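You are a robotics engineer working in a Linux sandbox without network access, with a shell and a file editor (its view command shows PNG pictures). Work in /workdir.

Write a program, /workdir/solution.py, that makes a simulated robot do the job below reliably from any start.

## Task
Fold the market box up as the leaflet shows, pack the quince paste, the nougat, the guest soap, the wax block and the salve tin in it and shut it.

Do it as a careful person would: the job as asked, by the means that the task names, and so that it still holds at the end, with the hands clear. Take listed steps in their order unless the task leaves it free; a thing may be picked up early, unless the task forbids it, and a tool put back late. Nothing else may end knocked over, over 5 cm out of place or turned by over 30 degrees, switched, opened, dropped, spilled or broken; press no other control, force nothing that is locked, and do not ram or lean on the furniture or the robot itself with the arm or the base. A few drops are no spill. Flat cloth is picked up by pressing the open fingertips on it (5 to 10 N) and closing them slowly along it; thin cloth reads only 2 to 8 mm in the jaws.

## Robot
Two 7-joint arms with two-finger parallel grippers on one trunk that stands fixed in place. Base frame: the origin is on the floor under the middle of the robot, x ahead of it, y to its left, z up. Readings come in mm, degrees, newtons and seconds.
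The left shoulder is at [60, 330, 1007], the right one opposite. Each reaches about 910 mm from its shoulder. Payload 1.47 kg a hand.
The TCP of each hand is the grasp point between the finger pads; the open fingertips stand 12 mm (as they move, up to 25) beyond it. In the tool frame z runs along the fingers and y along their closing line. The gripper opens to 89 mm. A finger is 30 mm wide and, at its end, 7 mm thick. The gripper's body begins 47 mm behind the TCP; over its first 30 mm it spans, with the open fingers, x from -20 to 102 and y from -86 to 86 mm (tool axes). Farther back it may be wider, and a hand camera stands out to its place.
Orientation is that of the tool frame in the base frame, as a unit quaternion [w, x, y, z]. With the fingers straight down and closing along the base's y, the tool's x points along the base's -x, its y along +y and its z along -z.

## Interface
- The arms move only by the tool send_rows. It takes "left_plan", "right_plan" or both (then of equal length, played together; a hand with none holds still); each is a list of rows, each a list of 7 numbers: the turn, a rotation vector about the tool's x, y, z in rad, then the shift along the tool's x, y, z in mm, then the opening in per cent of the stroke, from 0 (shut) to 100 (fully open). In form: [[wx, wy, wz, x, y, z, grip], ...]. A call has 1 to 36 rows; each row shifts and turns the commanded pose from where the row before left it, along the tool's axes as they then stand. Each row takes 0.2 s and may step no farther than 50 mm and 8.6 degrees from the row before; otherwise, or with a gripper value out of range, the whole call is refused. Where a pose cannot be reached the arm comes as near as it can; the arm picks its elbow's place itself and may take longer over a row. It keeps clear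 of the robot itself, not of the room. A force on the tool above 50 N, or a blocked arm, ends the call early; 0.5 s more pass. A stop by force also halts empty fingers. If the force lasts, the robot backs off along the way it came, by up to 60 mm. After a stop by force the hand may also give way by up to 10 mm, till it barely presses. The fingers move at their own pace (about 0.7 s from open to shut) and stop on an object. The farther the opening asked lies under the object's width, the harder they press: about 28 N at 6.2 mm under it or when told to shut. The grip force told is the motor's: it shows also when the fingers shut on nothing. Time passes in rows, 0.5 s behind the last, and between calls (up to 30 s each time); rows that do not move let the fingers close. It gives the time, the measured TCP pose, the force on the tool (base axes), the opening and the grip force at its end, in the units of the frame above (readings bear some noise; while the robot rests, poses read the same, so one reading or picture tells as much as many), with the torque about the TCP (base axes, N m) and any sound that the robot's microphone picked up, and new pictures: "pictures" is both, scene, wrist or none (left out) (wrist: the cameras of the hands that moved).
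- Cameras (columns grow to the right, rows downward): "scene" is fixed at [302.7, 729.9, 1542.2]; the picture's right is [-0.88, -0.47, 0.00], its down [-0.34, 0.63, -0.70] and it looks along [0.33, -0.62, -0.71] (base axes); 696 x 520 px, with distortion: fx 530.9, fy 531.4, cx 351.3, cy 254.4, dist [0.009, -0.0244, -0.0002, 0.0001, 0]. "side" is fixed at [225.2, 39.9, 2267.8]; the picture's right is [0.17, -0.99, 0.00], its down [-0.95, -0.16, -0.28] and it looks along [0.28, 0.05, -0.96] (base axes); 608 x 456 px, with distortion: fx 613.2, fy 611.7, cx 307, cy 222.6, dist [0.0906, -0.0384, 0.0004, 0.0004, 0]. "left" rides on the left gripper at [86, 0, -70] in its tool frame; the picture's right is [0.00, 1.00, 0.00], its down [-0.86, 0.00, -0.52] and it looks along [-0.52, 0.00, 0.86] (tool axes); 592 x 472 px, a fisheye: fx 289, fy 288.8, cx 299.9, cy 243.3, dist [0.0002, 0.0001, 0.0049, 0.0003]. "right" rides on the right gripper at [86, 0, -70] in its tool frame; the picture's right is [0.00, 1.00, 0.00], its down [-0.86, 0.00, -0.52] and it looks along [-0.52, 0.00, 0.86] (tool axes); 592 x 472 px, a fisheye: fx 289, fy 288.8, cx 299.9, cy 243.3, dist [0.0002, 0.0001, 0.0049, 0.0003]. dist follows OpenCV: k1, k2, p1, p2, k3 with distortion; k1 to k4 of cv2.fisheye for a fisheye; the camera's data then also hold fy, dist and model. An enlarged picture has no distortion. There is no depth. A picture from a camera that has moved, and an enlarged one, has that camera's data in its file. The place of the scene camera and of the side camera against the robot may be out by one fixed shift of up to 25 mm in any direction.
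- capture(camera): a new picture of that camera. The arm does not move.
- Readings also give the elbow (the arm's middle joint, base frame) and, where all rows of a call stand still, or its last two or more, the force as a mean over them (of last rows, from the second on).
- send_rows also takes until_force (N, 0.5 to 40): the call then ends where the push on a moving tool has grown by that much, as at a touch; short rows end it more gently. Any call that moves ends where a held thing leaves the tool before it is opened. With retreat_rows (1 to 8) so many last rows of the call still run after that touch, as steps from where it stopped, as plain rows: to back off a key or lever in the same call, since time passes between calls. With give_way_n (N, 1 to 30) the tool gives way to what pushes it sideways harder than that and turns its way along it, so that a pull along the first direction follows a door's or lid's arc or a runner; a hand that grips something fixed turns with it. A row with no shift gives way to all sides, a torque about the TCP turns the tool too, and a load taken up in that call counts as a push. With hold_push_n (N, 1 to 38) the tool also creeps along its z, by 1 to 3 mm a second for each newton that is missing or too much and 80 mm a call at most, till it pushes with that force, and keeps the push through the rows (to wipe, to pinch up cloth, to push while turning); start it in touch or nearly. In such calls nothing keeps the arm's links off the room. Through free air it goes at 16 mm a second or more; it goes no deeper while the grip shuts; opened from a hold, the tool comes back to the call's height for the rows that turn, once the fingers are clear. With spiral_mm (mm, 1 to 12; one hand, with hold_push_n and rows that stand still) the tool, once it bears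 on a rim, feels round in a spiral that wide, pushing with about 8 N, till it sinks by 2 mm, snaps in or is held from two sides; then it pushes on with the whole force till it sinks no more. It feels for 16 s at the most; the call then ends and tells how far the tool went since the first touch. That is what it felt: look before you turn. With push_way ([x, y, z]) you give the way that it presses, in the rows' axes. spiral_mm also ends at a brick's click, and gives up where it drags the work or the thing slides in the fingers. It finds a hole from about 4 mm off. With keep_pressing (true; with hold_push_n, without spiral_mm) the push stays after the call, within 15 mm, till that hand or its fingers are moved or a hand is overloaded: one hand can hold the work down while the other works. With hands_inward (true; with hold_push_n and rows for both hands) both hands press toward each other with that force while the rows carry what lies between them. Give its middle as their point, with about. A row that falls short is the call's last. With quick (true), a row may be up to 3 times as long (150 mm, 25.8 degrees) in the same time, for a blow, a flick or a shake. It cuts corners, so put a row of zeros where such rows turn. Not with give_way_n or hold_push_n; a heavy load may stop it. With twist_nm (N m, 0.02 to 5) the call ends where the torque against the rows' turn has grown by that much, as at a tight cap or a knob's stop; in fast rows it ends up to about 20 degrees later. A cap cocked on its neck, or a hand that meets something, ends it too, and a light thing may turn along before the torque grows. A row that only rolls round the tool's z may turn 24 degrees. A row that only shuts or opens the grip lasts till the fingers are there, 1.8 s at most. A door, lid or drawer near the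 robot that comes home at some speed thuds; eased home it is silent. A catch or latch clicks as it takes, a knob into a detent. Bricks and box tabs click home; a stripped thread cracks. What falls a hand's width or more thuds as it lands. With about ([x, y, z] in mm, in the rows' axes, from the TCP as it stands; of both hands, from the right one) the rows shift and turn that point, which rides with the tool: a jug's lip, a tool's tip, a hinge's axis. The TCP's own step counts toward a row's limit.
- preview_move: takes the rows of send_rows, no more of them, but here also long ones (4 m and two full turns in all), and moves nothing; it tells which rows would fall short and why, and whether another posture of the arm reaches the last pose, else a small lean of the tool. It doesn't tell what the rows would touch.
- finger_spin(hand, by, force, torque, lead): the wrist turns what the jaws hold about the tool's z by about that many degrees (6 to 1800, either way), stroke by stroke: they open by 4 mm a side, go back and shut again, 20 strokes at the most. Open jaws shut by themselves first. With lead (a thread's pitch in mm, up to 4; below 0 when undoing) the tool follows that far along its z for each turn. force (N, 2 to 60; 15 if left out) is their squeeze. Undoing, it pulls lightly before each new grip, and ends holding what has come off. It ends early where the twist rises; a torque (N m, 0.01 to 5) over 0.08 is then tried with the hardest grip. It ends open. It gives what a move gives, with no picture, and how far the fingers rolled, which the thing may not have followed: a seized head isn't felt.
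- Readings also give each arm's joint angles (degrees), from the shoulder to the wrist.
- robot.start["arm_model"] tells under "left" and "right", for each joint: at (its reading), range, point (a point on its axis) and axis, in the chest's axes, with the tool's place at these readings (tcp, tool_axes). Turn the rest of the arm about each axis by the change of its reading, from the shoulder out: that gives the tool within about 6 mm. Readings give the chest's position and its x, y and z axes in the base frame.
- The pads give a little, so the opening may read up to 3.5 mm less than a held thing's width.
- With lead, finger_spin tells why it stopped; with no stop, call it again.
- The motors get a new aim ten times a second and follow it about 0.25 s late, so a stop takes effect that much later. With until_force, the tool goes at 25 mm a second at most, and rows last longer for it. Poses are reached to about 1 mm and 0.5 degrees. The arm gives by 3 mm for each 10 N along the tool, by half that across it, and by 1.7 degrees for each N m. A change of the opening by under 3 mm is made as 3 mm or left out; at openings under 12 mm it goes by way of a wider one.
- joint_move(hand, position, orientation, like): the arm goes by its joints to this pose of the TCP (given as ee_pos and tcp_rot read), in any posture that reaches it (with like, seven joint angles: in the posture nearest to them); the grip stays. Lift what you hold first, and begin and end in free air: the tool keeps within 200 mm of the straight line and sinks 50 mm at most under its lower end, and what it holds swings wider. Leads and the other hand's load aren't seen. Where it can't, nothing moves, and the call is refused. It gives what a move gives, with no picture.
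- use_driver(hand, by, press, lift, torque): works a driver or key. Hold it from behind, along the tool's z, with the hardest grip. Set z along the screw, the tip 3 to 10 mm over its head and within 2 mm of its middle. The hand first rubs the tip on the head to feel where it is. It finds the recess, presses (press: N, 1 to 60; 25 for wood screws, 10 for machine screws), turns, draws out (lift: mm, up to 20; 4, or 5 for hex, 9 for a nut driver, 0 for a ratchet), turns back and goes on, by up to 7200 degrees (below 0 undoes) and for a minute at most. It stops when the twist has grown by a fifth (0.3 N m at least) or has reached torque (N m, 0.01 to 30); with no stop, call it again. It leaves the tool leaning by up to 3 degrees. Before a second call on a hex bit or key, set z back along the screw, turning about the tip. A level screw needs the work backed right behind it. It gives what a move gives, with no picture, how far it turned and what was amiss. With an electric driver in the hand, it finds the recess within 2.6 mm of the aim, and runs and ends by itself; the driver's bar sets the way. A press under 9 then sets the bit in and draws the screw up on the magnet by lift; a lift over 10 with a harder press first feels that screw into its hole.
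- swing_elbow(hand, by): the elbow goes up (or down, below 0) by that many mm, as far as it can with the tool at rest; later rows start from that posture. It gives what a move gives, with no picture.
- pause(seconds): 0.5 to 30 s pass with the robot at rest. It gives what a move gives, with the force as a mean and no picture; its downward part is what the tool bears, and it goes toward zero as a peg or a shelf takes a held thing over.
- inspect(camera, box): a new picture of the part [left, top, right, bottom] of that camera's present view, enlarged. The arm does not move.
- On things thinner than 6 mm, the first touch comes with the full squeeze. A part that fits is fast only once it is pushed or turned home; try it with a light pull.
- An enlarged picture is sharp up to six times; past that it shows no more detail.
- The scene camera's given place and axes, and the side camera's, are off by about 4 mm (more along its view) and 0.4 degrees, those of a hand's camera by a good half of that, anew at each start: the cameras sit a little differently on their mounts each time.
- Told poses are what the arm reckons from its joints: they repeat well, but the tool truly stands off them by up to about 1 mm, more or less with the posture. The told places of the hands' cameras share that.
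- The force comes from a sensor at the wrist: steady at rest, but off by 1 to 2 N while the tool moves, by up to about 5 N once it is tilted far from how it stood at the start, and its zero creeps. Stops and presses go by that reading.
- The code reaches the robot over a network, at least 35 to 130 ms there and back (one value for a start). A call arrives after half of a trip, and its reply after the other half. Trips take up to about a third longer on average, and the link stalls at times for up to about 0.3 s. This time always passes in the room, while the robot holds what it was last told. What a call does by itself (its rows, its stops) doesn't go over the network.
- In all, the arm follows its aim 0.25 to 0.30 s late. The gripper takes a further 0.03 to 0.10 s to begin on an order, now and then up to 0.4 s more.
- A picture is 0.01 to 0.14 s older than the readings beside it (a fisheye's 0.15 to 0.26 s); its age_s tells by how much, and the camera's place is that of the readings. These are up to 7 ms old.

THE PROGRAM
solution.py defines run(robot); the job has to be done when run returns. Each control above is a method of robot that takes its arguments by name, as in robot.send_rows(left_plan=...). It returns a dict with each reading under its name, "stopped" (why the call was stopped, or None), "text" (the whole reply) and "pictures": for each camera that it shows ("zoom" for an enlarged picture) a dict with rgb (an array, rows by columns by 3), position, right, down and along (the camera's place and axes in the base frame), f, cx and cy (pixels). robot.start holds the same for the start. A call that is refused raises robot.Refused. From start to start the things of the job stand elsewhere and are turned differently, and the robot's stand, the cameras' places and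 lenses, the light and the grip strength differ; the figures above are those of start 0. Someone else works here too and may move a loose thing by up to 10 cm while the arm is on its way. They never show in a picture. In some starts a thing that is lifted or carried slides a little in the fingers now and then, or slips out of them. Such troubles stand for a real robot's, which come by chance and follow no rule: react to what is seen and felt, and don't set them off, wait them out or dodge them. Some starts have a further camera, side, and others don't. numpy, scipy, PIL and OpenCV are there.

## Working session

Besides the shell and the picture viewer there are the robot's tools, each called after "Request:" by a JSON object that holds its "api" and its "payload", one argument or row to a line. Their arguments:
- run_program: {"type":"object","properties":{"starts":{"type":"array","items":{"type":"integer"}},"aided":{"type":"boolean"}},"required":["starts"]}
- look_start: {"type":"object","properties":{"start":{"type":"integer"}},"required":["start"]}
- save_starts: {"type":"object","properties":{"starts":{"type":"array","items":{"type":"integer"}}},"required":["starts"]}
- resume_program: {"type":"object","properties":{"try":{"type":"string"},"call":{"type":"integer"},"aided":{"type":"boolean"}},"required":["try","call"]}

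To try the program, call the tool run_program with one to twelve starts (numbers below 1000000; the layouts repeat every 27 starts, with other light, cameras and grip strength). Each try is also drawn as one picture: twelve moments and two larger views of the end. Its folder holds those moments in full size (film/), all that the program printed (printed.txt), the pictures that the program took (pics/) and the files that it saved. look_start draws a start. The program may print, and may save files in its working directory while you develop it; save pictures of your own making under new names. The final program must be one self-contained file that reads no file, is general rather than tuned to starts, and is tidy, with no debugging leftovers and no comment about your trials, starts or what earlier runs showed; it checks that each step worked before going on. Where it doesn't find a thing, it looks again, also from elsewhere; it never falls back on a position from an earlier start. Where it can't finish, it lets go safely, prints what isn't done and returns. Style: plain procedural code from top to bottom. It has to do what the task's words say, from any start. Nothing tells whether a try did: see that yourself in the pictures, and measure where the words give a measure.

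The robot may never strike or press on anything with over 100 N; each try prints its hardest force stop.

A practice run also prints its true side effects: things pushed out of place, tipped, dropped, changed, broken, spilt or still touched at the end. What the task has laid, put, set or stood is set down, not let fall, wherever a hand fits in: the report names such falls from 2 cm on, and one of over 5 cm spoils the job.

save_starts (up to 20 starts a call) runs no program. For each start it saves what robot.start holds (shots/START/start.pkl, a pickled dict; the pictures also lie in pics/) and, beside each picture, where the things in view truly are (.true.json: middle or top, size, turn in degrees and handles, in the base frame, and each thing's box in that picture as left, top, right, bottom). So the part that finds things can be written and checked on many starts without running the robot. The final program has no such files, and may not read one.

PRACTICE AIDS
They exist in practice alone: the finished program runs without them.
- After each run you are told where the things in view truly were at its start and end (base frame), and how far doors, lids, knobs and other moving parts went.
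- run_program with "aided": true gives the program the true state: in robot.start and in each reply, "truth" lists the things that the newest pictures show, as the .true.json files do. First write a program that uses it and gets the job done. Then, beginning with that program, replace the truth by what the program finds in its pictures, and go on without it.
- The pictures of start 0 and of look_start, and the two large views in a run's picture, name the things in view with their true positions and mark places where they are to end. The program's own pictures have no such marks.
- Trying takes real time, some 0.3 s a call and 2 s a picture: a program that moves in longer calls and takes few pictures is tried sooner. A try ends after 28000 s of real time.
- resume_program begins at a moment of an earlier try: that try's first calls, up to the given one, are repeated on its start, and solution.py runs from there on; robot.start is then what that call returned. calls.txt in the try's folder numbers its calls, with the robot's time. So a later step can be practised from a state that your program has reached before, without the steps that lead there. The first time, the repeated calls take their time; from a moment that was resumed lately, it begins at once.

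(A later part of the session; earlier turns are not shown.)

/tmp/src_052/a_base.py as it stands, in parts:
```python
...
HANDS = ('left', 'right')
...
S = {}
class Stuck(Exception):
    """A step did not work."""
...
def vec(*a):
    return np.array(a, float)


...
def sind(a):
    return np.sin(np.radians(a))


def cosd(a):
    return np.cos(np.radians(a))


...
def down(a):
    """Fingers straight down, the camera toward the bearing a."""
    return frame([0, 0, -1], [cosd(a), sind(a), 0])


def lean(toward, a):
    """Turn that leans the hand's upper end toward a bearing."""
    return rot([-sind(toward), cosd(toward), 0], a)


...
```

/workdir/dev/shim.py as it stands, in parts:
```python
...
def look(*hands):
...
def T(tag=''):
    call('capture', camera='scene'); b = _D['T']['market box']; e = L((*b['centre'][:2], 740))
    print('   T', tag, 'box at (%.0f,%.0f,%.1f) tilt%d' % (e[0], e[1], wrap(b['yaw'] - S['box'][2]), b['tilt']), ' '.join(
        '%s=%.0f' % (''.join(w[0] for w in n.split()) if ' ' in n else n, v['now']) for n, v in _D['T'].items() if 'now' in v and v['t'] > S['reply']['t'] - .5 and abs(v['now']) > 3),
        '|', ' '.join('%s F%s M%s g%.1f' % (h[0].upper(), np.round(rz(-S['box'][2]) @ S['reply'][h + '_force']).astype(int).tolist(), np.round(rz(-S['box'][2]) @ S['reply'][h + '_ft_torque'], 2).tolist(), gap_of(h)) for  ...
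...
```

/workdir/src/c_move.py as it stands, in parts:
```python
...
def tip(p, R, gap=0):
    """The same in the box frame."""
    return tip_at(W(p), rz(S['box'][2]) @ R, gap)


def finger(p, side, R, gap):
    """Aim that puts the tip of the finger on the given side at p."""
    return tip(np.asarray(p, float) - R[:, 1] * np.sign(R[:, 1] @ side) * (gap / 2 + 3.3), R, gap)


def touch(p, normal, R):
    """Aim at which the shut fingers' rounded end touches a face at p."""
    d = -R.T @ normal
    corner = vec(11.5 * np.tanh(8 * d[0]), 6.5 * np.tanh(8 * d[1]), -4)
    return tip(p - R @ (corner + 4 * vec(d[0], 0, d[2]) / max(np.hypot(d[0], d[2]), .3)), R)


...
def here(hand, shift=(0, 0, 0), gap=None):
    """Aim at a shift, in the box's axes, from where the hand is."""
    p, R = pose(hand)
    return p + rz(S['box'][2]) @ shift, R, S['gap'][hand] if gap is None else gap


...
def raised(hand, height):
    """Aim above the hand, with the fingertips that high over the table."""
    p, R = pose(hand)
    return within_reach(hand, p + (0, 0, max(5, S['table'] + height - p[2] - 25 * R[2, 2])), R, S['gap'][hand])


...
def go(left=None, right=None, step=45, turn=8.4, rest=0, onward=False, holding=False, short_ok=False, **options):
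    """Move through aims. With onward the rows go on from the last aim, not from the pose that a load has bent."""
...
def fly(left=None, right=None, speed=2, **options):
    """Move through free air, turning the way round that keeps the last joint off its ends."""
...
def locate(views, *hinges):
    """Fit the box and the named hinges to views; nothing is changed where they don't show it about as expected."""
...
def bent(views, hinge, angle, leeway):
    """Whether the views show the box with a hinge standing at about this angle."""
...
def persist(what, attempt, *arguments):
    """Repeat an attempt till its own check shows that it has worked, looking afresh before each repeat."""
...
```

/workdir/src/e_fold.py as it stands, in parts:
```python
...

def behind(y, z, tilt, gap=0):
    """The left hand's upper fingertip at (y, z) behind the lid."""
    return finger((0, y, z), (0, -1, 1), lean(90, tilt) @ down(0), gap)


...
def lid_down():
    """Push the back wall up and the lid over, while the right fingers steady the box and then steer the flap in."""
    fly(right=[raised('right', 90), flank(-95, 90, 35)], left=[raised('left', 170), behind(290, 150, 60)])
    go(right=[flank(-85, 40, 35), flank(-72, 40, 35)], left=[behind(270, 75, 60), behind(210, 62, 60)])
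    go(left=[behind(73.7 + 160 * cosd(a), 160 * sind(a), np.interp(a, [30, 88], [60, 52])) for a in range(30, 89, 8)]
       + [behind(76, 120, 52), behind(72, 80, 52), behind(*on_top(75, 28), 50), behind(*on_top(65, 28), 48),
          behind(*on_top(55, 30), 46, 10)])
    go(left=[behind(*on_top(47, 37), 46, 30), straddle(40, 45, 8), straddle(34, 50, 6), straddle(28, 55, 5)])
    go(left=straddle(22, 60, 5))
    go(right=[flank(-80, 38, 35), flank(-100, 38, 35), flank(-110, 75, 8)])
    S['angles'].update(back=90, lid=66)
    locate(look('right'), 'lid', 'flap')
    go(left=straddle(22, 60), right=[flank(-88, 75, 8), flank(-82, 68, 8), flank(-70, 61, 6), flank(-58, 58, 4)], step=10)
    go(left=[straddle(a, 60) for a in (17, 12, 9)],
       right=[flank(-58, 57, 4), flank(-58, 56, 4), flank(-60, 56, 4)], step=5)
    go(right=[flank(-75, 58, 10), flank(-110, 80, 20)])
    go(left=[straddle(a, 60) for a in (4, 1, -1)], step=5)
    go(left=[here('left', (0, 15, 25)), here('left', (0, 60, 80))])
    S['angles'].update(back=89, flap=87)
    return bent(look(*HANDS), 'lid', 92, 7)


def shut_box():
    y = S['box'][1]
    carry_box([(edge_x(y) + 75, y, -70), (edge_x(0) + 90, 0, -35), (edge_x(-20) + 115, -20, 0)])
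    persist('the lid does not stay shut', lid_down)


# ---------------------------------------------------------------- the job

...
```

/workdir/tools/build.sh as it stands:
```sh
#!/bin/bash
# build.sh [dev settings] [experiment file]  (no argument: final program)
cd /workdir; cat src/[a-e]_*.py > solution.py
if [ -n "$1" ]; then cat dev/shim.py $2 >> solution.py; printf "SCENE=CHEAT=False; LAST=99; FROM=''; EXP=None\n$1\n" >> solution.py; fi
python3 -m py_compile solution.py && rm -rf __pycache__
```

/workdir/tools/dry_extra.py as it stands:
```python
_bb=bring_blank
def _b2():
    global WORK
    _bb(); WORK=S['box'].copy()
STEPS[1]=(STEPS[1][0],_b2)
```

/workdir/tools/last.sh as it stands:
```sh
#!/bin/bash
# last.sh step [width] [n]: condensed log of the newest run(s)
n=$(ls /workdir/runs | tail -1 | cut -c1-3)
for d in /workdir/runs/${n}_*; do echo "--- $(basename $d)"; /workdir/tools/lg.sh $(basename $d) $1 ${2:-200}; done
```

```bash
cd /workdir && python3 - <<'EOF'
import re
p='src/e_fold.py'
s=open(p).read()
a=s.index("def behind(y, z, tilt, gap=0):")
b=s.index("def shut_box():")
new='''def behind(y, z, tilt):
    """The left fingertips at (y, z) behind the lid."""
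    return finger((0, y, z), (0, -1, 1), lean(90, tilt) @ down(0), 0)


def on_top(a, back=90):
    """The left fingertips on the middle of the lid, which is open by the angle a."""
    normal, s = vec(0, sind(a), cosd(a)), 66 + a / 12
    p = vec(0, 70.7 + 50.4 * cosd(back) - s * cosd(a), .9 + 50.4 * sind(back) + s * sind(a))
    return touch(p + .9 * normal, normal, lean(90, np.interp(a, [20, 90], [44, 52])) @ down(0))


def flank(y, z, tilt):
    """The narrow side of the right fingers facing the box's front at (y, z)."""
    R = lean(-90, tilt) @ down(-90)
    return tip(vec(0, y, z) + R[:, 0] * 15.5, R, 40)


def lid_down():
    """Push the back wall up and the lid over, while the right fingers steady the box and then steer the flap in."""
    fly(right=[raised('right', 90), flank(-95, 90, 35)], left=[raised('left', 190), behind(290, 190, 60)])
    go(right=[flank(-85, 40, 35), flank(-68, 40, 35)], left=[behind(270, 75, 60), behind(210, 62, 60)])
    S['angles'].update(back=46, lid=32, flap=50)
    go(left=[behind(73.7 + 160 * cosd(a), 160 * sind(a), np.interp(a, [30, 88], [60, 52])) for a in range(30, 89, 8)]
       + [on_top(90)])
    go(left=[on_top(a) for a in (80, 70, 60, 50)] + [on_top(40, 89), on_top(30, 87), on_top(22, 86)])
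    go(right=[flank(-80, 38, 35), flank(-100, 38, 35), flank(-110, 75, 8)])
    S['angles'].update(back=90, lid=66)
    locate(look('right'), 'lid', 'flap')
    S['angles'].update(back=46, lid=32, flap=50)
    go(right=[flank(-88, 75, 8), flank(-82, 68, 8), flank(-70, 61, 6), flank(-58, 58, 4)], step=10)
    go(left=[on_top(a, 86) for a in (17, 12, 9)],
       right=[flank(-58, 57, 4), flank(-58, 56, 4), flank(-60, 56, 4)], step=5)
    go(right=[flank(-75, 58, 10), flank(-110, 80, 20)])
    go(left=[on_top(4, 87), on_top(1, 89), on_top(-1.5)], step=5)
    go(left=[here('left', (0, 5, 25)), here('left', (0, 60, 80))])
    S['angles'].update(back=89, flap=87)
    if bent(look(*HANDS), 'lid', 92, 7):
        return True
    S['angles'].update(back=46, lid=32, flap=50)
    return False


'''
s=s[:a]+new+s[b:]
open(p,'w').write(s)
EOF
cat dev/shim.py; cat tools/tl.sh tools/lg.sh
```

```text
# ======== development shim
import pickle as _pk, copy as _cp, glob as _gl, sys as _sys, traceback as _tb
_D = {'n': 0, 'T': {}, 'looks': [], 'marks': [], 'step': ''}
_call0, _go0, _look0, _fit0, _run0, _recheck0, _scan0 = call, go, look, fit_box, run, recheck, scan_hinge
_SHORT = {'left side': 'left side', 'front wall': 'front', 'wall top': 'rim', 'inner wall': 'inner', 'back wall': 'back', 'lid flap': 'flap',
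          'right lid wing': 'right wing', 'left lid wing': 'left wing'}
def _state():
    st = {k: v for k, v in S.items() if k != 'robot'}
    st['reply'] = {k: v for k, v in S['reply'].items() if k not in ('pictures', 'text', 'truth')}
    return _cp.deepcopy(st)
def _note(r):
    for t in r.get('truth') or []:
        n = t['name'].replace('market box ', '')
        _D['T'][_SHORT.get(n, n)] = dict(t, t=r.get('t', S['reply']['t']))
def call(name, **kw):
    _D['n'] += 1
    q0 = {h: S['reply'][h + '_joint angles'] for h in HANDS}
    r = _call0(name, **kw); _note(r)
    if name not in ('capture', 'pause'):
        with open('calls.pkl', 'ab') as f_: _pk.dump((_D['n'], name, kw, q0, {k: v for k, v in r.items() if k not in ('pictures', 'truth')}), f_)
    extra = [l for l in r['text'].split('\n') if l.startswith(('heard', 'stopped', 'stops')) or 'out of reach' in l or 'other arm' in l]
    if name not in ('capture', 'pause'):
        s = ''
        for h in HANDS:
            if h + '_plan' in kw:
                p, R = pose(h); g = gap_of(h); J = r[h + '_joint angles']
                s += ' %s%s F%s g%.1f' % (h[0].upper(), np.round(L(p + R[:, 2] * tip_ahead(g))).astype(int).tolist(), np.round(rz(-S['box'][2]) @ r[h + '_force']).astype(int).tolist(), g)
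                if J[5] < 10: s += ' J6=%.0f' % J[5]
                if abs(J[0]) > 140: s += ' J1=%.0f' % J[0]
                if abs(J[6]) > 160: s += ' J7=%.0f' % J[6]
        f = _sys._getframe(1)
        while f.f_code.co_name in ('go', 'fly', 'call', '_go0'): f = f.f_back
        print(('#%d %.0fs %s' % (_D['n'], r['t'], f.f_code.co_name) + s).replace(', ', ','), ' | '.join(e[:130] for e in extra).replace('the force on the tool changed by as much as was asked', 'touch').split('; the commanded')[0])
    return r
def look(*hands):
    time.sleep(.3); views = []; replies = []
    for h in hands:
        call('capture', camera=h); views.append(make_view(h, S['reply']))
        replies.append((h, _D['n'], {k: v for k, v in S['reply']['pictures'][h].items() if k != 'rgb'}))
    if SCENE and _sys._getframe(1).f_code.co_name not in ('survey_views', 'close_views', 'see_blank', 'take', 'pack_good', 'shift_good'): call('capture', camera='scene')
    _D['looks'].append(dict(S=_state(), cams=replies, T=_cp.deepcopy(_D['T']), by=[_sys._getframe(i).f_code.co_name for i in (1, 2)], step=_D['step']))
    _pk.dump(_D['looks'], open('looks.pkl', 'wb'))
    return views
def _truthline():
    b = _D['T'].get('market box')
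    if not b: return ''
    e = rz(-b['yaw']) @ vec(*(S['box'][:2] - b['centre'][:2]), 0)
    return 'err(%.1f,%.1f,%.1f) tilt%d%s ' % (e[0], e[1], wrap(S['box'][2] - b['yaw']), b['tilt'], '' if b['t'] > S['reply']['t'] - 2 else ' OLD') + ' '.join(
        '%s=%.0f/%.0f' % (''.join(w[0] for w in n.split()) if ' ' in n else n, v['now'], S['angles'].get(n, 0)) for n, v in _D['T'].items()
        if 'now' in v and v['t'] > S['reply']['t'] - 2 and abs(v['now'] - S['angles'].get(n, 0)) > 3.5)
def fit_box(views, names, *a, **kw):
    b = S['box'].copy(); share = _fit0(views, names, *a, **kw)
    who = _sys._getframe(1).f_code.co_name
    if who == 'locate': who = '@' + _sys._getframe(2).f_code.co_name
    if who != 'find_blank' or kw.get('calibrate'):
        print('   fit %s L%d %.2f' % (who, len(_D['looks']) - 1, share), np.round(S['box'], 1).tolist(), 'z%.1f' % S['table'], 'moved', np.round(S['box'] - b, 1).tolist(), _truthline())
    t = _D['T'].get('market box')
    if CHEAT and who[0] == '@' and t:
        if t['tilt'] < 5 and (np.abs(S['box'][:2] - t['centre'][:2]).max() > 2.5 or abs(wrap(S['box'][2] - t['yaw'])) > 1.5):
            set_box(*t['centre'][:2], t['yaw']); print('   CHEAT')
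        elif t['tilt'] >= 5: S['box'] = b
        for n, v in _D['T'].items():
            if 'now' in v and v['t'] > S['reply']['t'] - 2 and n in S['angles']: S['angles'][n] = v['now']
    return share
def T(tag=''):
    call('capture', camera='scene'); b = _D['T']['market box']; e = L((*b['centre'][:2], 740))
    print('   T', tag, 'box at (%.0f,%.0f,%.1f) tilt%d' % (e[0], e[1], wrap(b['yaw'] - S['box'][2]), b['tilt']), ' '.join(
        '%s=%.0f' % (''.join(w[0] for w in n.split()) if ' ' in n else n, v['now']) for n, v in _D['T'].items() if 'now' in v and v['t'] > S['reply']['t'] - .5 and abs(v['now']) > 3),
        '|', ' '.join('%s F%s M%s g%.1f' % (h[0].upper(), np.round(rz(-S['box'][2]) @ S['reply'][h + '_force']).astype(int).tolist(), np.round(rz(-S['box'][2]) @ S['reply'][h + '_ft_torque'], 2).tolist(), gap_of(h)) for h in HANDS).replace(', ', ','))
def _gooderr(n, p):
    t = _D['T'].get(n)
    return '%s%s' % (n[:2], np.round(p).astype(int).tolist()) + (' err(%.1f,%.1f,%.0f) z%d tilt%d' % (*(p[:2] - t['centre'][:2]), wrap(p[2] - t['yaw'] + 30 * (n == 'wax block'), GOODS[n]['repeat']), t['centre'][2], t['tilt']) if t else '')
def recheck(views, names):
    m = _recheck0(views, names)
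    if names: print('   see L%d' % (len(_D['looks']) - 1), ' '.join(n + ' NONE' if n in m else _gooderr(n, S['goods'][n]) for n in names))
    return m
def scan_hinge(views, h):
    a = _scan0(views, h); t = _D['T'].get(h, {})
    print('   scan L%d %s %d true %s%s' % (len(_D['looks']) - 1, h, a, t.get('now'), ' OLD' * (t.get('t', 0) < S['reply']['t'] - 3)))
    return a
def _wrap(i, what, step):
    def f():
        if _D.get('resume') is not None:
            if i < _D['resume']['i']: return
            S.update(_D['resume']['S']); S['reply'].update(S['robot'].start); _D['n'] = _D['resume']['n']; _D['T'] = _D['resume']['T']; _D['resume'] = None
        if i > LAST: return
        _D['step'] = step.__name__
        _D['marks'].append(dict(i=i, S=_state(), n=_D['n'], T=_cp.deepcopy(_D['T']))); _pk.dump(_D['marks'], open('marks.pkl', 'wb'))
        print('==== STEP %d %s after call %d  wall %.0f' % (i, step.__name__, _D['n'], time.time() - _D['t0']))
        try: step()
        except Stuck: _tb.print_exc(limit=-3, file=_sys.stdout); call('capture', camera='scene'); raise
        if i == 0: print('   edge', np.round(S['edge'], 3), ' '.join(_gooderr(n, p) for n, p in S['goods'].items()))
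    return what, f
def run(robot):
    global print
    _D['t0'] = time.time(); log = open('log.txt', 'w', buffering=1); import builtins
    def print(*a, **k):
        builtins.print(*a, file=log)
        if str(a[0]).startswith(('Stopped', 'The ', 'wall', 'A try')): builtins.print(*a)
    _tb_print = _tb.print_exc
    _tb.print_exc = lambda limit=None, file=None: _tb_print(limit=limit, file=log)
    S['reply'] = dict(robot.start); _note(robot.start)
    if robot.start['t'] > .5:
        ms = [m for k in FROM.split() for f in _gl.glob('/workdir/runs/%s*/marks.pkl' % k) for m in _pk.load(open(f, 'rb'))]
        if EXP: ms += [dict(k, n=k['cams'][-1][1]) for r in FROM.split() for f in _gl.glob('/workdir/runs/%s*/looks.pkl' % r) for k in _pk.load(open(f, 'rb'))]
        _D['resume'] = min(ms, key=lambda m: abs(m['S']['reply']['t'] - robot.start['t']) + np.abs(np.array(m['S']['reply']['left_ee_pos']) - robot.start['left_ee_pos']).sum() / 10)
        if EXP: _D['resume']['i'] = EXP[0]; STEPS[EXP[0]] = ('experiment', EXP[1])
    STEPS[:] = [_wrap(i, *s) for i, s in enumerate(STEPS)]
    _run0(robot)
    print('wall %.0f sim %.0f' % (time.time() - _D['t0'], S['reply']['t']))
#!/bin/bash
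/workdir/tools/last.sh ${1:-10} 260 | sed 's/ \(lbe\|rbe\|lfe\|rfe\|ls\|rs\|inner\|rim\|front\|lw\|rw\)=[0-9]*//g; s/ M\[[^]]*\]//g' | grep "${2:- T \|fit\|scan\|A try\|stops\|reach}"
#!/bin/bash
# lg.sh run from-step [width]: the log from a step on, without tracebacks
awk -v s="STEP $2 " 'index($0,s){p=1} p' $(ls -d /workdir/runs/$1* | head -1)/log.txt | grep -v '^  File\|^    \|^Traceback\|^<run\|withdraw\|^Stopped' | sed 's/ F\[-\?[01],-\?[01],-\?[01]\]//g; s/ g0.0//g; s/ tilt0//; s/stopped in row/row/; s/stops so far: [0-9]*, the hardest at [0-9]* N//' | cut -c1-${3:-165}
```

```bash
cd /workdir && python3 - <<'EOF'
p='src/e_fold.py'
s=open(p).read()
s=s.replace("""    S['angles'].update(back=46, lid=32, flap=50)
    go(left=[behind(73.7""","""    go(left=[behind(73.7""")
s=s.replace("""    locate(look('right'), 'lid', 'flap')
    S['angles'].update(back=46, lid=32, flap=50)
""","""    locate(look('right'), 'lid', 'flap')
""")
s=s.replace("""    if bent(look(*HANDS), 'lid', 92, 7):
        return True
    S['angles'].update(back=46, lid=32, flap=50)
    return False
""","""    return bent(look(*HANDS), 'lid', 92, 7)


def shut_lid():
    \"\"\"One try at shutting the lid. A lid that has not caught springs back, and is looked for that way.\"\"\"
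    try:
        return lid_down()
    finally:
        S['angles'].update(back=46, lid=32, flap=50)
""")
s=s.replace("persist('the lid does not stay shut', lid_down)","persist('the lid does not stay shut', shut_lid)")
open(p,'w').write(s)
EOF
cat > dev/x1.py <<'EOF'
_n = [0]
_ld = lid_down
def lid_down():
    _n[0] += 1
    if _n[0] > 1:
        T('retry')
        r = _ld(); T('end'); return r
    fly(right=[raised('right', 90), flank(-95, 90, 35)], left=[raised('left', 190), behind(290, 190, 60)])
    go(right=[flank(-85, 40, 35), flank(-68, 40, 35)], left=[behind(270, 75, 60), behind(210, 62, 60)])
    go(left=[behind(73.7 + 160 * cosd(a), 160 * sind(a), np.interp(a, [30, 88], [60, 52])) for a in range(30, 89, 8)]
       + [on_top(90)])
    go(left=[on_top(a) for a in (80, 70, 60, 50)] + [on_top(40, 89), on_top(30, 87), on_top(22, 86)])
    go(right=[flank(-80, 38, 35), flank(-100, 38, 35), flank(-110, 75, 8)])
    go(left=[on_top(a, 86) for a in (17, 12)], step=5); T('low')
    go(left=[here('left', (0, 5, 25)), here('left', (0, 60, 80))]); T('free')
    S['angles'].update(back=89, flap=87)
    return bent(look(*HANDS), 'lid', 92, 7)
def exp():
    S['clicks'] = 0
    locate(look('right'))
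    persist('the lid does not stay shut', shut_lid)
    raise Stuck('end')
EOF
tools/build.sh "SCENE=True; FROM='054_start44'; EXP=(10, exp)" dev/x1.py
```

```text
(no output)
```

Request:
{"api": "resume_program", "payload": {
  "try": "054_start44",
  "call": 362,
  "aided": true
}}

```text
start 44: the program ran to its end; ended at 662 s after 49 calls; force stops 0; side effects: none; picture: runs/058_start44/film.png
truly, at the start (base frame, mm): market box middle [629.0, 45.0, 741.0], turned -3.0 degrees; quince paste middle [658.0, -265.0, 750.0], turned -93.0 degrees; market box inside top [629.0, 47.0, 742.0], turned -3.0 degrees; nougat middle [710.0, -386.0, 750.0], turned -15.0 degrees; guest soap middle [869.0, -343.0, 750.0], turned 30.0 degrees; wax block middle [700.0, 416.0, 750.0], turned 117.0 degrees; salve tin middle [849.0, 282.0, 750.0], turned 55.0 degrees; market box left back ear middle [523.0, 147.0, 741.0], turned to 0.0 degrees (shut 90.0, open 0.0); market box left lid wing middle [539.0, 242.0, 741.0], turned to 0.0 degrees (shut 90.0, open 0.0); market box left side middle [518.0, 52.0, 741.0], turned to -0.0 degrees (shut 90.0, open 0.0); market box lid middle [640.0, 232.0, 741.0], turned to 0.0 degrees (shut 90.0, open 0.0); market box back wall middle [635.0, 141.0, 741.0], turned to -0.0 degrees (shut 90.0, open 0.0); market box lid flap middle [645.0, 320.0, 741.0], turned to 0.0 degrees (shut 90.0, open 0.0); market box left front ear middle [512.0, -45.0, 741.0], turned to -0.0 degrees (shut 90.0, open 0.0)
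truly, at the end (base frame, mm): market box middle [623.0, -15.0, 741.0], turned 0.0 degrees; quince paste middle [662.0, -44.0, 752.0], turned 0.0 degrees; market box inside top [623.0, -14.0, 742.0], turned 0.0 degrees; nougat middle [584.0, -45.0, 752.0], turned -178.0 degrees; guest soap middle [625.0, 16.0, 752.0], turned -88.0 degrees; wax block middle [569.0, 9.0, 752.0], turned 119.0 degrees; salve tin middle [676.0, 9.0, 752.0], turned 61.0 degrees; market box wall top middle [624.0, -83.0, 792.0], turned to 84.1 degrees (shut 90.0, open 0.0); market box front wall middle [624.0, -86.0, 767.0], turned to 89.5 degrees (shut 90.0, open 0.0); market box left back ear middle [564.0, 52.0, 766.0], turned to 89.5 degrees (shut 90.0, open 0.0); market box inner wall middle [624.0, -80.0, 767.0], turned to 95.0 degrees (shut 90.0, open 0.0); market box lid flap middle [624.0, -76.0, 769.0], turned to 86.6 degrees (shut 90.0, open 0.0); market box back wall middle [623.0, 56.0, 767.0], turned to 87.6 degrees (shut 90.0, open 0.0); market box left side middle [537.0, -16.0, 767.0], turned to 90.0 degrees (shut 90.0, open 0.0); market box left lid wing middle [542.0, -12.0, 772.0], turned to 92.9 degrees (shut 90.0, open 0.0); market box right front ear middle [681.0, -83.0, 767.0], turned to 89.6 degrees (shut 90.0, open 0.0)
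truly, parts that move: market box left back ear turns from 90 (shut) to 0 (open) degrees: 0 at the start, 0 to 89.5 on the way, 89.5 at the end; market box left lid wing turns from 90 (shut) to 0 (open) degrees: 0 at the start, 0 to 93.4 on the way, 92.9 at the end; market box left side turns from 90 (shut) to 0 (open) degrees: -0 at the start, -0 to 90.1 on the way, 90 at the end; market box lid turns from 90 (shut) to 0 (open) degrees: 0 at the start, -0.7 to 93.1 on the way, 93.1 at the end; market box back wall turns from 90 (shut) to 0 (open) degrees: -0 at the start, -0 to 90.5 on the way, 87.6 at the end; market box lid flap turns from 90 (shut) to 0 (open) degrees: 0 at the start, 0 to 99.8 on the way, 86.6 at the end; market box left front ear turns from 90 (shut) to 0 (open) degrees: -0 at the start, -0 to 89.6 on the way, 89.6 at the end; market box wall top turns from 90 (shut) to 0 (open) degrees: 84.1 at the start, 84.1 to 84.1 on the way, 84.1 at the end
Stopped: end. Not done: experiment.
wall 183 sim 662
```

```bash
cd /workdir && tools/lg.sh 058_start44 10 200 | sed 's/ \(lbe\|rbe\|lfe\|rfe\|ls\|rs\|inner\|rim\|front\|lw\|rw\)=[0-9]*//g; s/ M\[[^]]*\]//g'
```

```text
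==== STEP 10 exp after call 362  wall 0
   fit @exp L0 0.70 [623.2, -20.1, 0.1] z740.4 moved [-0.7, -0.1, 0.1] err(0.2,-0.1,0.1)/90
#365 603s lid_down L[0,292,186] R[0,-106,81] g39.9 
#366 605s lid_down L[-1,212,59] R[-1,-81,31] g39.9 
#367 608s lid_down L[0,74,120] 
#368 610s lid_down L[0,7,82] 
#369 612s lid_down R[-1,-127,71] g39.9 
#370 613s lid_down L[-1,3,70] 
   T low box at (-0,2,-0.1) lid=77 back=90 flap=44 | L R g39.9
#372 615s lid_down L[0,64,151] 
   T free box at (-0,2,-0.1) lid=46 flap=44 | L R g39.9
   fit @bent L1 0.47 [622.0, -17.8, -0.2] z740.4 moved [-1.2, 2.3, -0.3] err(-1.0,0.2,-0.2) lid=46/92 back=62/89 flap=44/87
   fit @bent L1 0.45 [620.0, -14.3, 1.1] z740.4 moved [-3.3, 5.8, 1.0] err(-3.0,3.7,1.1) lid=46/92 back=62/89 flap=44/87
   scan L1 lid 82 true 46.1
#377 618s let_go R[0,-125,78] g39.9 
#378 619s let_go L[0,64,155] 
#379 621s from_above L[0,101,250] R[0,-100,250] g39.9 
#380 622s unwind 
#381 623s unwind 
#382 624s unwind 
#383 625s unwind 
#384 626s unwind 
#385 626s unwind 
#386 628s unwind 
   fit @overview L2 0.68 [623.9, -19.1, 0.5] z740.4 moved [0.7, 1.0, 0.4] err(0.9,-1.1,0.5) lid=38/32 flap=44/50
   T retry box at (-1,1,-0.5) lid=38 back=48 flap=44 | L R g39.9
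#391 632s lid_down L[0,290,187] R[0,-108,81] g39.9 
#392 634s lid_down L[0,214,60] R[1,-80,32] g40.5 
#393 637s lid_down L[0,74,119] 
#394 640s lid_down L[1,7,82] 
#395 642s lid_down R[0,-126,73] g39.9 
   fit @lid_down L3 0.73 [624.1, -15.0, 0.2] z740.4 moved [0.2, 4.1, -0.3] err(1.1,-0.0,0.2) flap=44/50
#398 645s lid_down R[-1,-75,55] F[0,-3,-2] g39.9 
#399 646s lid_down L[1,3,67] F[-1,4,5] R[0,-75,56] F[0,-3,-2] g39.9 
#400 648s lid_down R[1,-123,75] g39.9 
#401 649s lid_down L[0,1,55] F[-1,1,2] 
#402 651s lid_down L[0,60,135] 
   fit @bent L4 0.81 [623.0, -17.7, 0.5] z740.4 moved [-1.1, -2.6, 0.3] err(-0.0,-2.7,0.5) 
   scan L4 lid 92 true 93.1
   T end box at (0,3,-0.5) lid=93 back=88 flap=87 | L R g39.9
wall 183 sim 662
```

```bash
cd /workdir && tools/build.sh && timeout 560 python3 tools/dry.py 0 9 2>&1 | tail -12; tools/build.sh "SCENE=True"
```

```text
0 x407 y40 n 276 t372 jm 5 | 
9 x497 y40 n 308 t403 jm 5 | 
```

Request:
{"api": "run_program", "payload": {
  "starts": [33,39,35,9,10,14,15,16,18,19,21,22],
  "aided": true
}}

```text
start 33: the program ran to its end; ended at 596 s after 371 calls; force stops 0; side effects: none; picture: runs/059_start33/film.png
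truly, at the start (base frame, mm): market box middle [656.0, 75.0, 741.0], turned 27.0 degrees; quince paste middle [580.0, -202.0, 750.0], turned -120.0 degrees; market box inside top [656.0, 76.0, 742.0], turned 27.0 degrees; nougat middle [747.0, -216.0, 750.0], turned -113.0 degrees; guest soap middle [660.0, -256.0, 750.0], turned -81.0 degrees; wax block middle [583.0, 445.0, 750.0], turned -109.0 degrees; salve tin middle [841.0, 452.0, 750.0], turned -138.0 degrees; market box lid flap middle [531.0, 319.0, 741.0], turned to 0.0 degrees (shut 90.0, open 0.0); market box left lid wing middle [479.0, 199.0, 741.0], turned to 0.0 degrees (shut 90.0, open 0.0); market box lid middle [571.0, 242.0, 741.0], turned to 0.0 degrees (shut 90.0, open 0.0); market box right lid wing middle [660.0, 291.0, 741.0], turned to 0.0 degrees (shut 90.0, open 0.0); market box back wall middle [613.0, 160.0, 741.0], turned to -0.0 degrees (shut 90.0, open 0.0); market box left back ear middle [514.0, 109.0, 741.0], turned to 0.0 degrees (shut 90.0, open 0.0); market box right back ear middle [712.0, 211.0, 741.0], turned to 0.0 degrees (shut 90.0, open 0.0); market box left front ear middle [601.0, -62.0, 741.0], turned to -0.0 degrees (shut 90.0, open 0.0); market box left side middle [557.0, 24.0, 741.0], turned to -0.0 degrees (shut 90.0, open 0.0)
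truly, at the end (base frame, mm): market box middle [576.0, -16.0, 741.0], turned -1.0 degrees; quince paste middle [616.0, -45.0, 752.0], turned -1.0 degrees; market box inside top [576.0, -15.0, 742.0], turned -1.0 degrees; nougat middle [538.0, -45.0, 752.0], turned 2.0 degrees; guest soap middle [579.0, 14.0, 752.0], turned 89.0 degrees; wax block middle [524.0, 11.0, 752.0], turned -122.0 degrees; salve tin middle [627.0, 6.0, 752.0], turned -134.0 degrees; market box left front ear middle [518.0, -83.0, 766.0], turned to 89.6 degrees (shut 90.0, open 0.0); market box wall top middle [575.0, -84.0, 792.0], turned to 83.5 degrees (shut 90.0, open 0.0); market box front wall middle [575.0, -87.0, 767.0], turned to 89.5 degrees (shut 90.0, open 0.0); market box inner wall middle [575.0, -81.0, 768.0], turned to 95.6 degrees (shut 90.0, open 0.0); market box lid flap middle [575.0, -77.0, 771.0], turned to 87.4 degrees (shut 90.0, open 0.0); market box left back ear middle [519.0, 53.0, 766.0], turned to 89.5 degrees (shut 90.0, open 0.0); market box back wall middle [577.0, 56.0, 767.0], turned to 87.6 degrees (shut 90.0, open 0.0); market box right front ear middle [632.0, -85.0, 767.0], turned to 89.6 degrees (shut 90.0, open 0.0); market box left lid wing middle [495.0, -12.0, 773.0], turned to 92.5 degrees (shut 90.0, open 0.0)
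truly, parts that move: market box lid flap turns from 90 (shut) to 0 (open) degrees: 0 at the start, 0 to 106 on the way, 87.4 at the end; market box left lid wing turns from 90 (shut) to 0 (open) degrees: 0 at the start, -0.2 to 172 on the way, 92.5 at the end; market box lid turns from 90 (shut) to 0 (open) degrees: 0 at the start, -0.8 to 92.4 on the way, 92.4 at the end; market box right lid wing turns from 90 (shut) to 0 (open) degrees: 0 at the start, -0.1 to 172 on the way, 92.7 at the end; market box back wall turns from 90 (shut) to 0 (open) degrees: -0 at the start, -1.8 to 90.5 on the way, 87.6 at the end; market box left back ear turns from 90 (shut) to 0 (open) degrees: 0 at the start, -2.7 to 170 on the way, 89.5 at the end; market box right back ear turns from 90 (shut) to 0 (open) degrees: 0 at the start, -4.6 to 171.3 on the way, 89.6 at the end; market box left front ear turns from 90 (shut) to 0 (open) degrees: -0 at the start, -2.8 to 168.7 on the way, 89.6 at the end
The box is folded, packed and shut.
wall 1988 sim 596

start 39: the program ran to its end; ended at 564 s after 371 calls; force stops 0; side effects: none; picture: runs/059_start39/film.png
truly, at the start (base frame, mm): market box middle [652.0, 74.0, 741.0], turned 31.0 degrees; quince paste middle [563.0, -210.0, 750.0], turned 101.0 degrees; market box inside top [652.0, 75.0, 742.0], turned 31.0 degrees; nougat middle [693.0, -190.0, 750.0], turned 17.0 degrees; guest soap middle [697.0, -341.0, 750.0], turned 135.0 degrees; wax block middle [899.0, 391.0, 750.0], turned 7.0 degrees; salve tin middle [586.0, 478.0, 750.0], turned 147.0 degrees; market box left front ear middle [607.0, -67.0, 741.0], turned to -0.0 degrees (shut 90.0, open 0.0); market box left side middle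 [557.0, 16.0, 741.0], turned to 0.0 degrees (shut 90.0, open 0.0); market box left back ear middle [508.0, 98.0, 741.0], turned to 0.0 degrees (shut 90.0, open 0.0); market box left lid wing middle [467.0, 185.0, 741.0], turned to 0.0 degrees (shut 90.0, open 0.0); market box front wall middle [702.0, -8.0, 741.0], turned to -0.0 degrees (shut 90.0, open 0.0); market box wall top middle [717.0, -33.0, 741.0], turned to -0.0 degrees (shut 90.0, open 0.0); market box inner wall middle [731.0, -56.0, 741.0], turned to -0.0 degrees (shut 90.0, open 0.0); market box back wall middle [603.0, 156.0, 741.0], turned to -0.0 degrees (shut 90.0, open 0.0); market box lid middle [556.0, 234.0, 741.0], turned to -0.0 degrees (shut 90.0, open 0.0)
truly, at the end (base frame, mm): market box middle [626.0, -17.0, 741.0], turned 0.0 degrees; quince paste middle [665.0, -47.0, 752.0], turned 178.0 degrees; market box inside top [626.0, -15.0, 742.0], turned 0.0 degrees; nougat middle [588.0, -48.0, 752.0], turned -177.0 degrees; guest soap middle [628.0, 13.0, 752.0], turned -91.0 degrees; wax block middle [575.0, 9.0, 752.0], turned 1.0 degrees; salve tin middle [680.0, 6.0, 752.0], turned 123.0 degrees; market box left front ear middle [569.0, -85.0, 766.0], turned to 89.6 degrees (shut 90.0, open 0.0); market box wall top middle [626.0, -85.0, 792.0], turned to 84.0 degrees (shut 90.0, open 0.0); market box front wall middle [626.0, -88.0, 767.0], turned to 89.5 degrees (shut 90.0, open 0.0); market box left back ear middle [568.0, 51.0, 766.0], turned to 89.5 degrees (shut 90.0, open 0.0); market box inner wall middle [626.0, -82.0, 767.0], turned to 95.2 degrees (shut 90.0, open 0.0); market box lid flap middle [626.0, -78.0, 771.0], turned to 87.5 degrees (shut 90.0, open 0.0);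 market box left side middle [540.0, -17.0, 767.0], turned to 89.9 degrees (shut 90.0, open 0.0); market box left lid wing middle [545.0, -14.0, 773.0], turned to 92.3 degrees (shut 90.0, open 0.0); market box back wall middle [627.0, 55.0, 767.0], turned to 87.6 degrees (shut 90.0, open 0.0)
truly, parts that move: market box left front ear turns from 90 (shut) to 0 (open) degrees: -0 at the start, -3.3 to 168.4 on the way, 89.6 at the end; market box left side turns from 90 (shut) to 0 (open) degrees: 0 at the start, -7 to 137.6 on the way, 89.9 at the end; market box left back ear turns from 90 (shut) to 0 (open) degrees: 0 at the start, -3.3 to 169.4 on the way, 89.5 at the end; market box left lid wing turns from 90 (shut) to 0 (open) degrees: 0 at the start, 0 to 172 on the way, 92.3 at the end; market box front wall turns from 90 (shut) to 0 (open) degrees: -0 at the start, -0.7 to 90.8 on the way, 89.5 at the end; market box wall top turns from 90 (shut) to 0 (open) degrees: -0 at the start, -0.1 to 100 on the way, 84 at the end; market box inner wall turns from 90 (shut) to 0 (open) degrees: -0 at the start, -0 to 108 on the way, 95.2 at the end; market box back wall turns from 90 (shut) to 0 (open) degrees: -0 at the start, -1.8 to 90.5 on the way, 87.6 at the end
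The box is folded, packed and shut.
wall 1944 sim 564

start 35: the program ran to its end; ended at 557 s after 353 calls; force stops 0; side effects: none; picture: runs/059_start35/film.png
truly, at the start (base frame, mm): market box middle [675.0, 152.0, 741.0], turned 41.0 degrees; quince paste middle [539.0, -154.0, 750.0], turned -1.0 degrees; market box inside top [674.0, 153.0, 742.0], turned 41.0 degrees; nougat middle [671.0, -293.0, 750.0], turned -161.0 degrees; guest soap middle [830.0, -161.0, 750.0], turned 70.0 degrees; wax block middle [555.0, 451.0, 750.0], turned -24.0 degrees; salve tin middle [670.0, 522.0, 750.0], turned 84.0 degrees; market box left lid wing middle [472.0, 228.0, 741.0], turned to 0.0 degrees (shut 90.0, open 0.0); market box lid middle [551.0, 293.0, 741.0], turned to -0.0 degrees (shut 90.0, open 0.0); market box lid flap middle [493.0, 358.0, 741.0], turned to 0.0 degrees (shut 90.0, open 0.0); market box left back ear middle [528.0, 150.0, 741.0], turned to 0.0 degrees (shut 90.0, open 0.0); market box back wall middle [611.0, 224.0, 741.0], turned to -0.0 degrees (shut 90.0, open 0.0); market box right lid wing middle [625.0, 363.0, 741.0], turned to 0.0 degrees (shut 90.0, open 0.0); market box left side middle [591.0, 79.0, 741.0], turned to -0.0 degrees (shut 90.0, open 0.0); market box right back ear middle [695.0, 298.0, 741.0], turned to 0.0 degrees (shut 90.0, open 0.0); market box left front ear middle [655.0, 6.0, 741.0], turned to -0.0 degrees (shut 90.0, open 0.0)
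truly, at the end (base frame, mm): market box middle [582.0, -14.0, 741.0], turned -1.0 degrees; quince paste middle [620.0, -42.0, 752.0], turned 178.0 degrees; market box inside top [582.0, -13.0, 742.0], turned -1.0 degrees; nougat middle [543.0, -39.0, 752.0], turned -1.0 degrees; guest soap middle [584.0, 16.0, 752.0], turned -92.0 degrees; salve tin middle [634.0, 9.0, 752.0], turned 67.0 degrees; market box left front ear middle [524.0, -81.0, 766.0], turned to 89.6 degrees (shut 90.0, open 0.0); market box wall top middle [581.0, -82.0, 792.0], turned to 84.1 degrees (shut 90.0, open 0.0); market box front wall middle [581.0, -85.0, 767.0], turned to 89.5 degrees (shut 90.0, open 0.0); market box inner wall middle [581.0, -79.0, 767.0], turned to 95.0 degrees (shut 90.0, open 0.0); market box left back ear middle [525.0, 55.0, 766.0], turned to 89.5 degrees (shut 90.0, open 0.0); market box lid flap middle [581.0, -75.0, 769.0], turned to 86.7 degrees (shut 90.0, open 0.0); market box back wall middle [584.0, 58.0, 767.0], turned to 87.6 degrees (shut 90.0, open 0.0); market box right front ear middle [638.0, -83.0, 767.0], turned to 89.6 degrees (shut 90.0, open 0.0); market box left side middle [496.0, -12.0, 767.0], turned to 89.8 degrees (shut 90.0, open 0.0); market box left lid wing middle [501.0, -9.0, 772.0], turned to 92.6 degrees (shut 90.0, open 0.0)
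truly, parts that move: market box left lid wing turns from 90 (shut) to 0 (open) degrees: 0 at the start, -0.1 to 172 on the way, 92.6 at the end; market box lid turns from 90 (shut) to 0 (open) degrees: -0 at the start, -0.8 to 93.1 on the way, 93.1 at the end; market box lid flap turns from 90 (shut) to 0 (open) degrees: 0 at the start, 0 to 105.4 on the way, 86.7 at the end; market box left back ear turns from 90 (shut) to 0 (open) degrees: 0 at the start, -4.6 to 170.1 on the way, 89.5 at the end; market box back wall turns from 90 (shut) to 0 (open) degrees: -0 at the start, -1.8 to 90.5 on the way, 87.6 at the end; market box right lid wing turns from 90 (shut) to 0 (open) degrees: 0 at the start, 0 to 172 on the way, 91.8 at the end; market box left side turns from 90 (shut) to 0 (open) degrees: -0 at the start, -0 to 138.6 on the way, 89.8 at the end; market box right back ear turns from 90 (shut) to 0 (open) degrees: 0 at the start, -5.2 to 169.3 on the way, 89.6 at the end
The box is folded, packed and shut.
wall 1936 sim 557

start 9: the program ran to its end; ended at 551 s after 351 calls; force stops 0; side effects: none; picture: runs/059_start9/film.png
truly, at the start (base frame, mm): market box middle [629.0, 61.0, 741.0], turned 12.0 degrees; quince paste middle [844.0, -217.0, 750.0], turned -97.0 degrees; market box inside top [628.0, 62.0, 742.0], turned 12.0 degrees; nougat middle [632.0, -215.0, 750.0], turned 166.0 degrees; guest soap middle [762.0, -254.0, 750.0], turned 81.0 degrees; wax block middle [677.0, 453.0, 750.0], turned 51.0 degrees; salve tin middle [782.0, 305.0, 750.0], turned 178.0 degrees; market box left lid wing middle [490.0, 226.0, 741.0], turned to 0.0 degrees (shut 90.0, open 0.0); market box left back ear middle [500.0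, 131.0, 741.0], turned to 0.0 degrees (shut 90.0, open 0.0); market box lid middle [589.0, 244.0, 741.0], turned to -0.0 degrees (shut 90.0, open 0.0); market box lid flap middle [571.0, 329.0, 741.0], turned to 0.0 degrees (shut 90.0, open 0.0); market box back wall middle [609.0, 155.0, 741.0], turned to -0.0 degrees (shut 90.0, open 0.0); market box left side middle [519.0, 37.0, 741.0], turned to -0.0 degrees (shut 90.0, open 0.0); market box right lid wing middle [688.0, 268.0, 741.0], turned to 0.0 degrees (shut 90.0, open 0.0)
truly, at the end (base frame, mm): market box middle [626.0, -16.0, 741.0], turned 0.0 degrees; quince paste middle [666.0, -44.0, 752.0], turned 179.0 degrees; market box inside top [626.0, -14.0, 742.0], turned 0.0 degrees; nougat middle [587.0, -48.0, 752.0], turned 0.0 degrees; guest soap middle [628.0, 14.0, 752.0], turned -90.0 degrees; wax block middle [575.0, 10.0, 752.0], turned 58.0 degrees; salve tin middle [680.0, 8.0, 752.0], turned 147.0 degrees; market box left front ear middle [569.0, -84.0, 766.0], turned to 89.6 degrees (shut 90.0, open 0.0); market box wall top middle [626.0, -84.0, 792.0], turned to 85.0 degrees (shut 90.0, open 0.0); market box front wall middle [626.0, -87.0, 767.0], turned to 89.5 degrees (shut 90.0, open 0.0); market box left back ear middle [568.0, 52.0, 766.0], turned to 89.5 degrees (shut 90.0, open 0.0); market box inner wall middle [626.0, -81.0, 767.0], turned to 94.2 degrees (shut 90.0, open 0.0); market box lid flap middle [626.0, -77.0, 768.0], turned to 86.1 degrees (shut 90.0, open 0.0); market box back wall middle [627.0, 56.0, 767.0], turned to 87.7 degrees (shut 90.0, open 0.0); market box left side middle [540.0, -15.0, 767.0], turned to 90.1 degrees (shut 90.0, open 0.0); market box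 left lid wing middle [545.0, -12.0, 771.0], turned to 93.2 degrees (shut 90.0, open 0.0)
truly, parts that move: market box left lid wing turns from 90 (shut) to 0 (open) degrees: 0 at the start, -0.1 to 172 on the way, 93.2 at the end; market box left back ear turns from 90 (shut) to 0 (open) degrees: 0 at the start, -6 to 172 on the way, 89.5 at the end; market box lid turns from 90 (shut) to 0 (open) degrees: -0 at the start, -0.8 to 93.7 on the way, 93.7 at the end; market box lid flap turns from 90 (shut) to 0 (open) degrees: 0 at the start, 0 to 103.1 on the way, 86.1 at the end; market box back wall turns from 90 (shut) to 0 (open) degrees: -0 at the start, -1.7 to 90.5 on the way, 87.7 at the end; market box left side turns from 90 (shut) to 0 (open) degrees: -0 at the start, -1.6 to 139.3 on the way, 90.1 at the end; market box right lid wing turns from 90 (shut) to 0 (open) degrees: 0 at the start, 0 to 172 on the way, 92 at the end; market box inner wall turns from 90 (shut) to 0 (open) degrees: -0 at the start, -0 to 107.8 on the way, 94.2 at the end
The box is folded, packed and shut.
wall 1919 sim 551

start 10: the program ran to its end; ended at 516 s after 315 calls; force stops 0; side effects: none; picture: runs/059_start10/film.png
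truly, at the start (base frame, mm): market box middle [639.0, -112.0, 741.0], turned -3.0 degrees; quince paste middle [496.0, -286.0, 750.0], turned -117.0 degrees; market box inside top [640.0, -110.0, 742.0], turned -3.0 degrees; nougat middle [603.0, -422.0, 750.0], turned 12.0 degrees; guest soap middle [598.0, -340.0, 750.0], turned -175.0 degrees; wax block middle [639.0, 272.0, 750.0], turned -41.0 degrees; salve tin middle [524.0, 319.0, 750.0], turned 171.0 degrees; market box left lid wing middle [550.0, 85.0, 741.0], turned to 0.0 degrees (shut 90.0, open 0.0); market box left back ear middle [534.0, -10.0, 741.0], turned to 0.0 degrees (shut 90.0, open 0.0); market box lid flap middle [656.0, 162.0, 741.0], turned to 0.0 degrees (shut 90.0, open 0.0); market box lid middle [651.0, 75.0, 741.0], turned to 0.0 degrees (shut 90.0, open 0.0); market box left front ear middle [522.0, -202.0, 741.0], turned to -0.0 degrees (shut 90.0, open 0.0); market box inner wall middle [630.0, -263.0, 741.0], turned to -0.0 degrees (shut 90.0, open 0.0); market box wall top middle [632.0, -236.0, 741.0], turned to -0.0 degrees (shut 90.0, open 0.0); market box back wall middle [645.0, -16.0, 741.0], turned to -0.0 degrees (shut 90.0, open 0.0); market box left side middle [528.0, -105.0, 741.0], turned to -0.0 degrees (shut 90.0, open 0.0)
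truly, at the end (base frame, mm): market box middle [574.0, -18.0, 741.0], turned 0.0 degrees; quince paste middle [613.0, -49.0, 752.0], turned 3.0 degrees; market box inside top [574.0, -16.0, 742.0], turned 0.0 degrees; nougat middle [535.0, -49.0, 752.0], turned 178.0 degrees; guest soap middle [575.0, 14.0, 752.0], turned 90.0 degrees; wax block middle [521.0, 9.0, 752.0], turned -60.0 degrees; salve tin middle [624.0, 7.0, 752.0], turned 178.0 degrees; market box left front ear middle [516.0, -85.0, 766.0], turned to 89.6 degrees (shut 90.0, open 0.0); market box wall top middle [574.0, -86.0, 792.0], turned to 83.8 degrees (shut 90.0, open 0.0); market box front wall middle [574.0, -88.0, 767.0], turned to 89.5 degrees (shut 90.0, open 0.0); market box inner wall middle [574.0, -82.0, 768.0], turned to 95.4 degrees (shut 90.0, open 0.0); market box lid flap middle [574.0, -78.0, 770.0], turned to 86.9 degrees (shut 90.0, open 0.0); market box left back ear middle [515.0, 50.0, 766.0], turned to 89.5 degrees (shut 90.0, open 0.0); market box back wall middle [574.0, 54.0, 767.0], turned to 87.6 degrees (shut 90.0, open 0.0); market box right front ear middle [631.0, -85.0, 767.0], turned to 89.6 degrees (shut 90.0, open 0.0); market box left side middle [487.0, -17.0, 767.0], turned to 89.8 degrees (shut 90.0, open 0.0)
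truly, parts that move: market box left lid wing turns from 90 (shut) to 0 (open) degrees: 0 at the start, -0.1 to 172 on the way, 92.4 at the end; market box left back ear turns from 90 (shut) to 0 (open) degrees: 0 at the start, -5.5 to 169.9 on the way, 89.5 at the end; market box lid flap turns from 90 (shut) to 0 (open) degrees: 0 at the start, 0 to 105.3 on the way, 86.9 at the end; market box lid turns from 90 (shut) to 0 (open) degrees: 0 at the start, -0.8 to 92.9 on the way, 92.9 at the end; market box left front ear turns from 90 (shut) to 0 (open) degrees: -0 at the start, -5.5 to 167.9 on the way, 89.6 at the end; market box inner wall turns from 90 (shut) to 0 (open) degrees: -0 at the start, -0 to 107.8 on the way, 95.4 at the end; market box wall top turns from 90 (shut) to 0 (open) degrees: -0 at the start, -0 to 99.4 on the way, 83.8 at the end; market box back wall turns from 90 (shut) to 0 (open) degrees: -0 at the start, -1.8 to 90.5 on the way, 87.6 at the end
The box is folded, packed and shut.
wall 1808 sim 516

start 14: the program ran to its end; ended at 504 s after 323 calls; force stops 0; side effects: none; picture: runs/059_start14/film.png
truly, at the start (base frame, mm): market box middle [589.0, 50.0, 741.0], turned -12.0 degrees; quince paste middle [669.0, -251.0, 750.0], turned -2.0 degrees; market box inside top [589.0, 51.0, 742.0], turned -12.0 degrees; nougat middle [545.0, -330.0, 750.0], turned -72.0 degrees; guest soap middle [769.0, -348.0, 750.0], turned -11.0 degrees; wax block middle [784.0, 370.0, 750.0], turned -107.0 degrees; salve tin middle [639.0, 387.0, 750.0], turned 86.0 degrees
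truly, at the end (base frame, mm): market box middle [577.0, -18.0, 741.0], turned 0.0 degrees; quince paste middle [616.0, -46.0, 752.0], turned 179.0 degrees; market box inside top [577.0, -16.0, 742.0], turned 0.0 degrees; nougat middle [538.0, -47.0, 752.0], turned -180.0 degrees; guest soap middle [578.0, 12.0, 752.0], turned 89.0 degrees; wax block middle [527.0, 8.0, 752.0], turned -121.0 degrees; salve tin middle [631.0, 5.0, 752.0], turned 74.0 degrees; market box left front ear middle [520.0, -85.0, 766.0], turned to 89.6 degrees (shut 90.0, open 0.0); market box wall top middle [577.0, -86.0, 792.0], turned to 84.1 degrees (shut 90.0, open 0.0); market box front wall middle [577.0, -88.0, 767.0], turned to 89.5 degrees (shut 90.0, open 0.0); market box inner wall middle [577.0, -82.0, 767.0], turned to 95.0 degrees (shut 90.0, open 0.0); market box lid flap middle [577.0, -78.0, 770.0], turned to 87.0 degrees (shut 90.0, open 0.0); market box left back ear middle [519.0, 50.0, 766.0], turned to 89.8 degrees (shut 90.0, open 0.0); market box back wall middle [577.0, 54.0, 767.0], turned to 87.6 degrees (shut 90.0, open 0.0); market box right front ear middle [634.0, -86.0, 767.0], turned to 89.6 degrees (shut 90.0, open 0.0); market box left side middle [491.0, -17.0, 767.0], turned to 90.1 degrees (shut 90.0, open 0.0)
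truly, parts that move: market box lid flap turns from 90 (shut) to 0 (open) degrees: 0 at the start, 0 to 106.2 on the way, 87 at the end; market box left lid wing turns from 90 (shut) to 0 (open) degrees: 0 at the start, -0.1 to 172 on the way, 92.7 at the end; market box lid turns from 90 (shut) to 0 (open) degrees: 0 at the start, -0.6 to 92.8 on the way, 92.8 at the end; market box back wall turns from 90 (shut) to 0 (open) degrees: -0 at the start, -1.8 to 90.5 on the way, 87.6 at the end; market box inner wall turns from 90 (shut) to 0 (open) degrees: -0 at the start, -0.1 to 108.2 on the way, 95 at the end; market box wall top turns from 90 (shut) to 0 (open) degrees: -0 at the start, -0.2 to 99.5 on the way, 84.1 at the end; market box front wall turns from 90 (shut) to 0 (open) degrees: -0 at the start, -0.7 to 91 on the way, 89.5 at the end; market box right front ear turns from 90 (shut) to 0 (open) degrees: -0 at the start, -3.7 to 168.8 on the way, 89.6 at the end
The box is folded, packed and shut.
wall 1690 sim 504

start 15: the program ran to its end; ended at 520 s after 328 calls; force stops 0; side effects: none; picture: runs/059_start15/film.png
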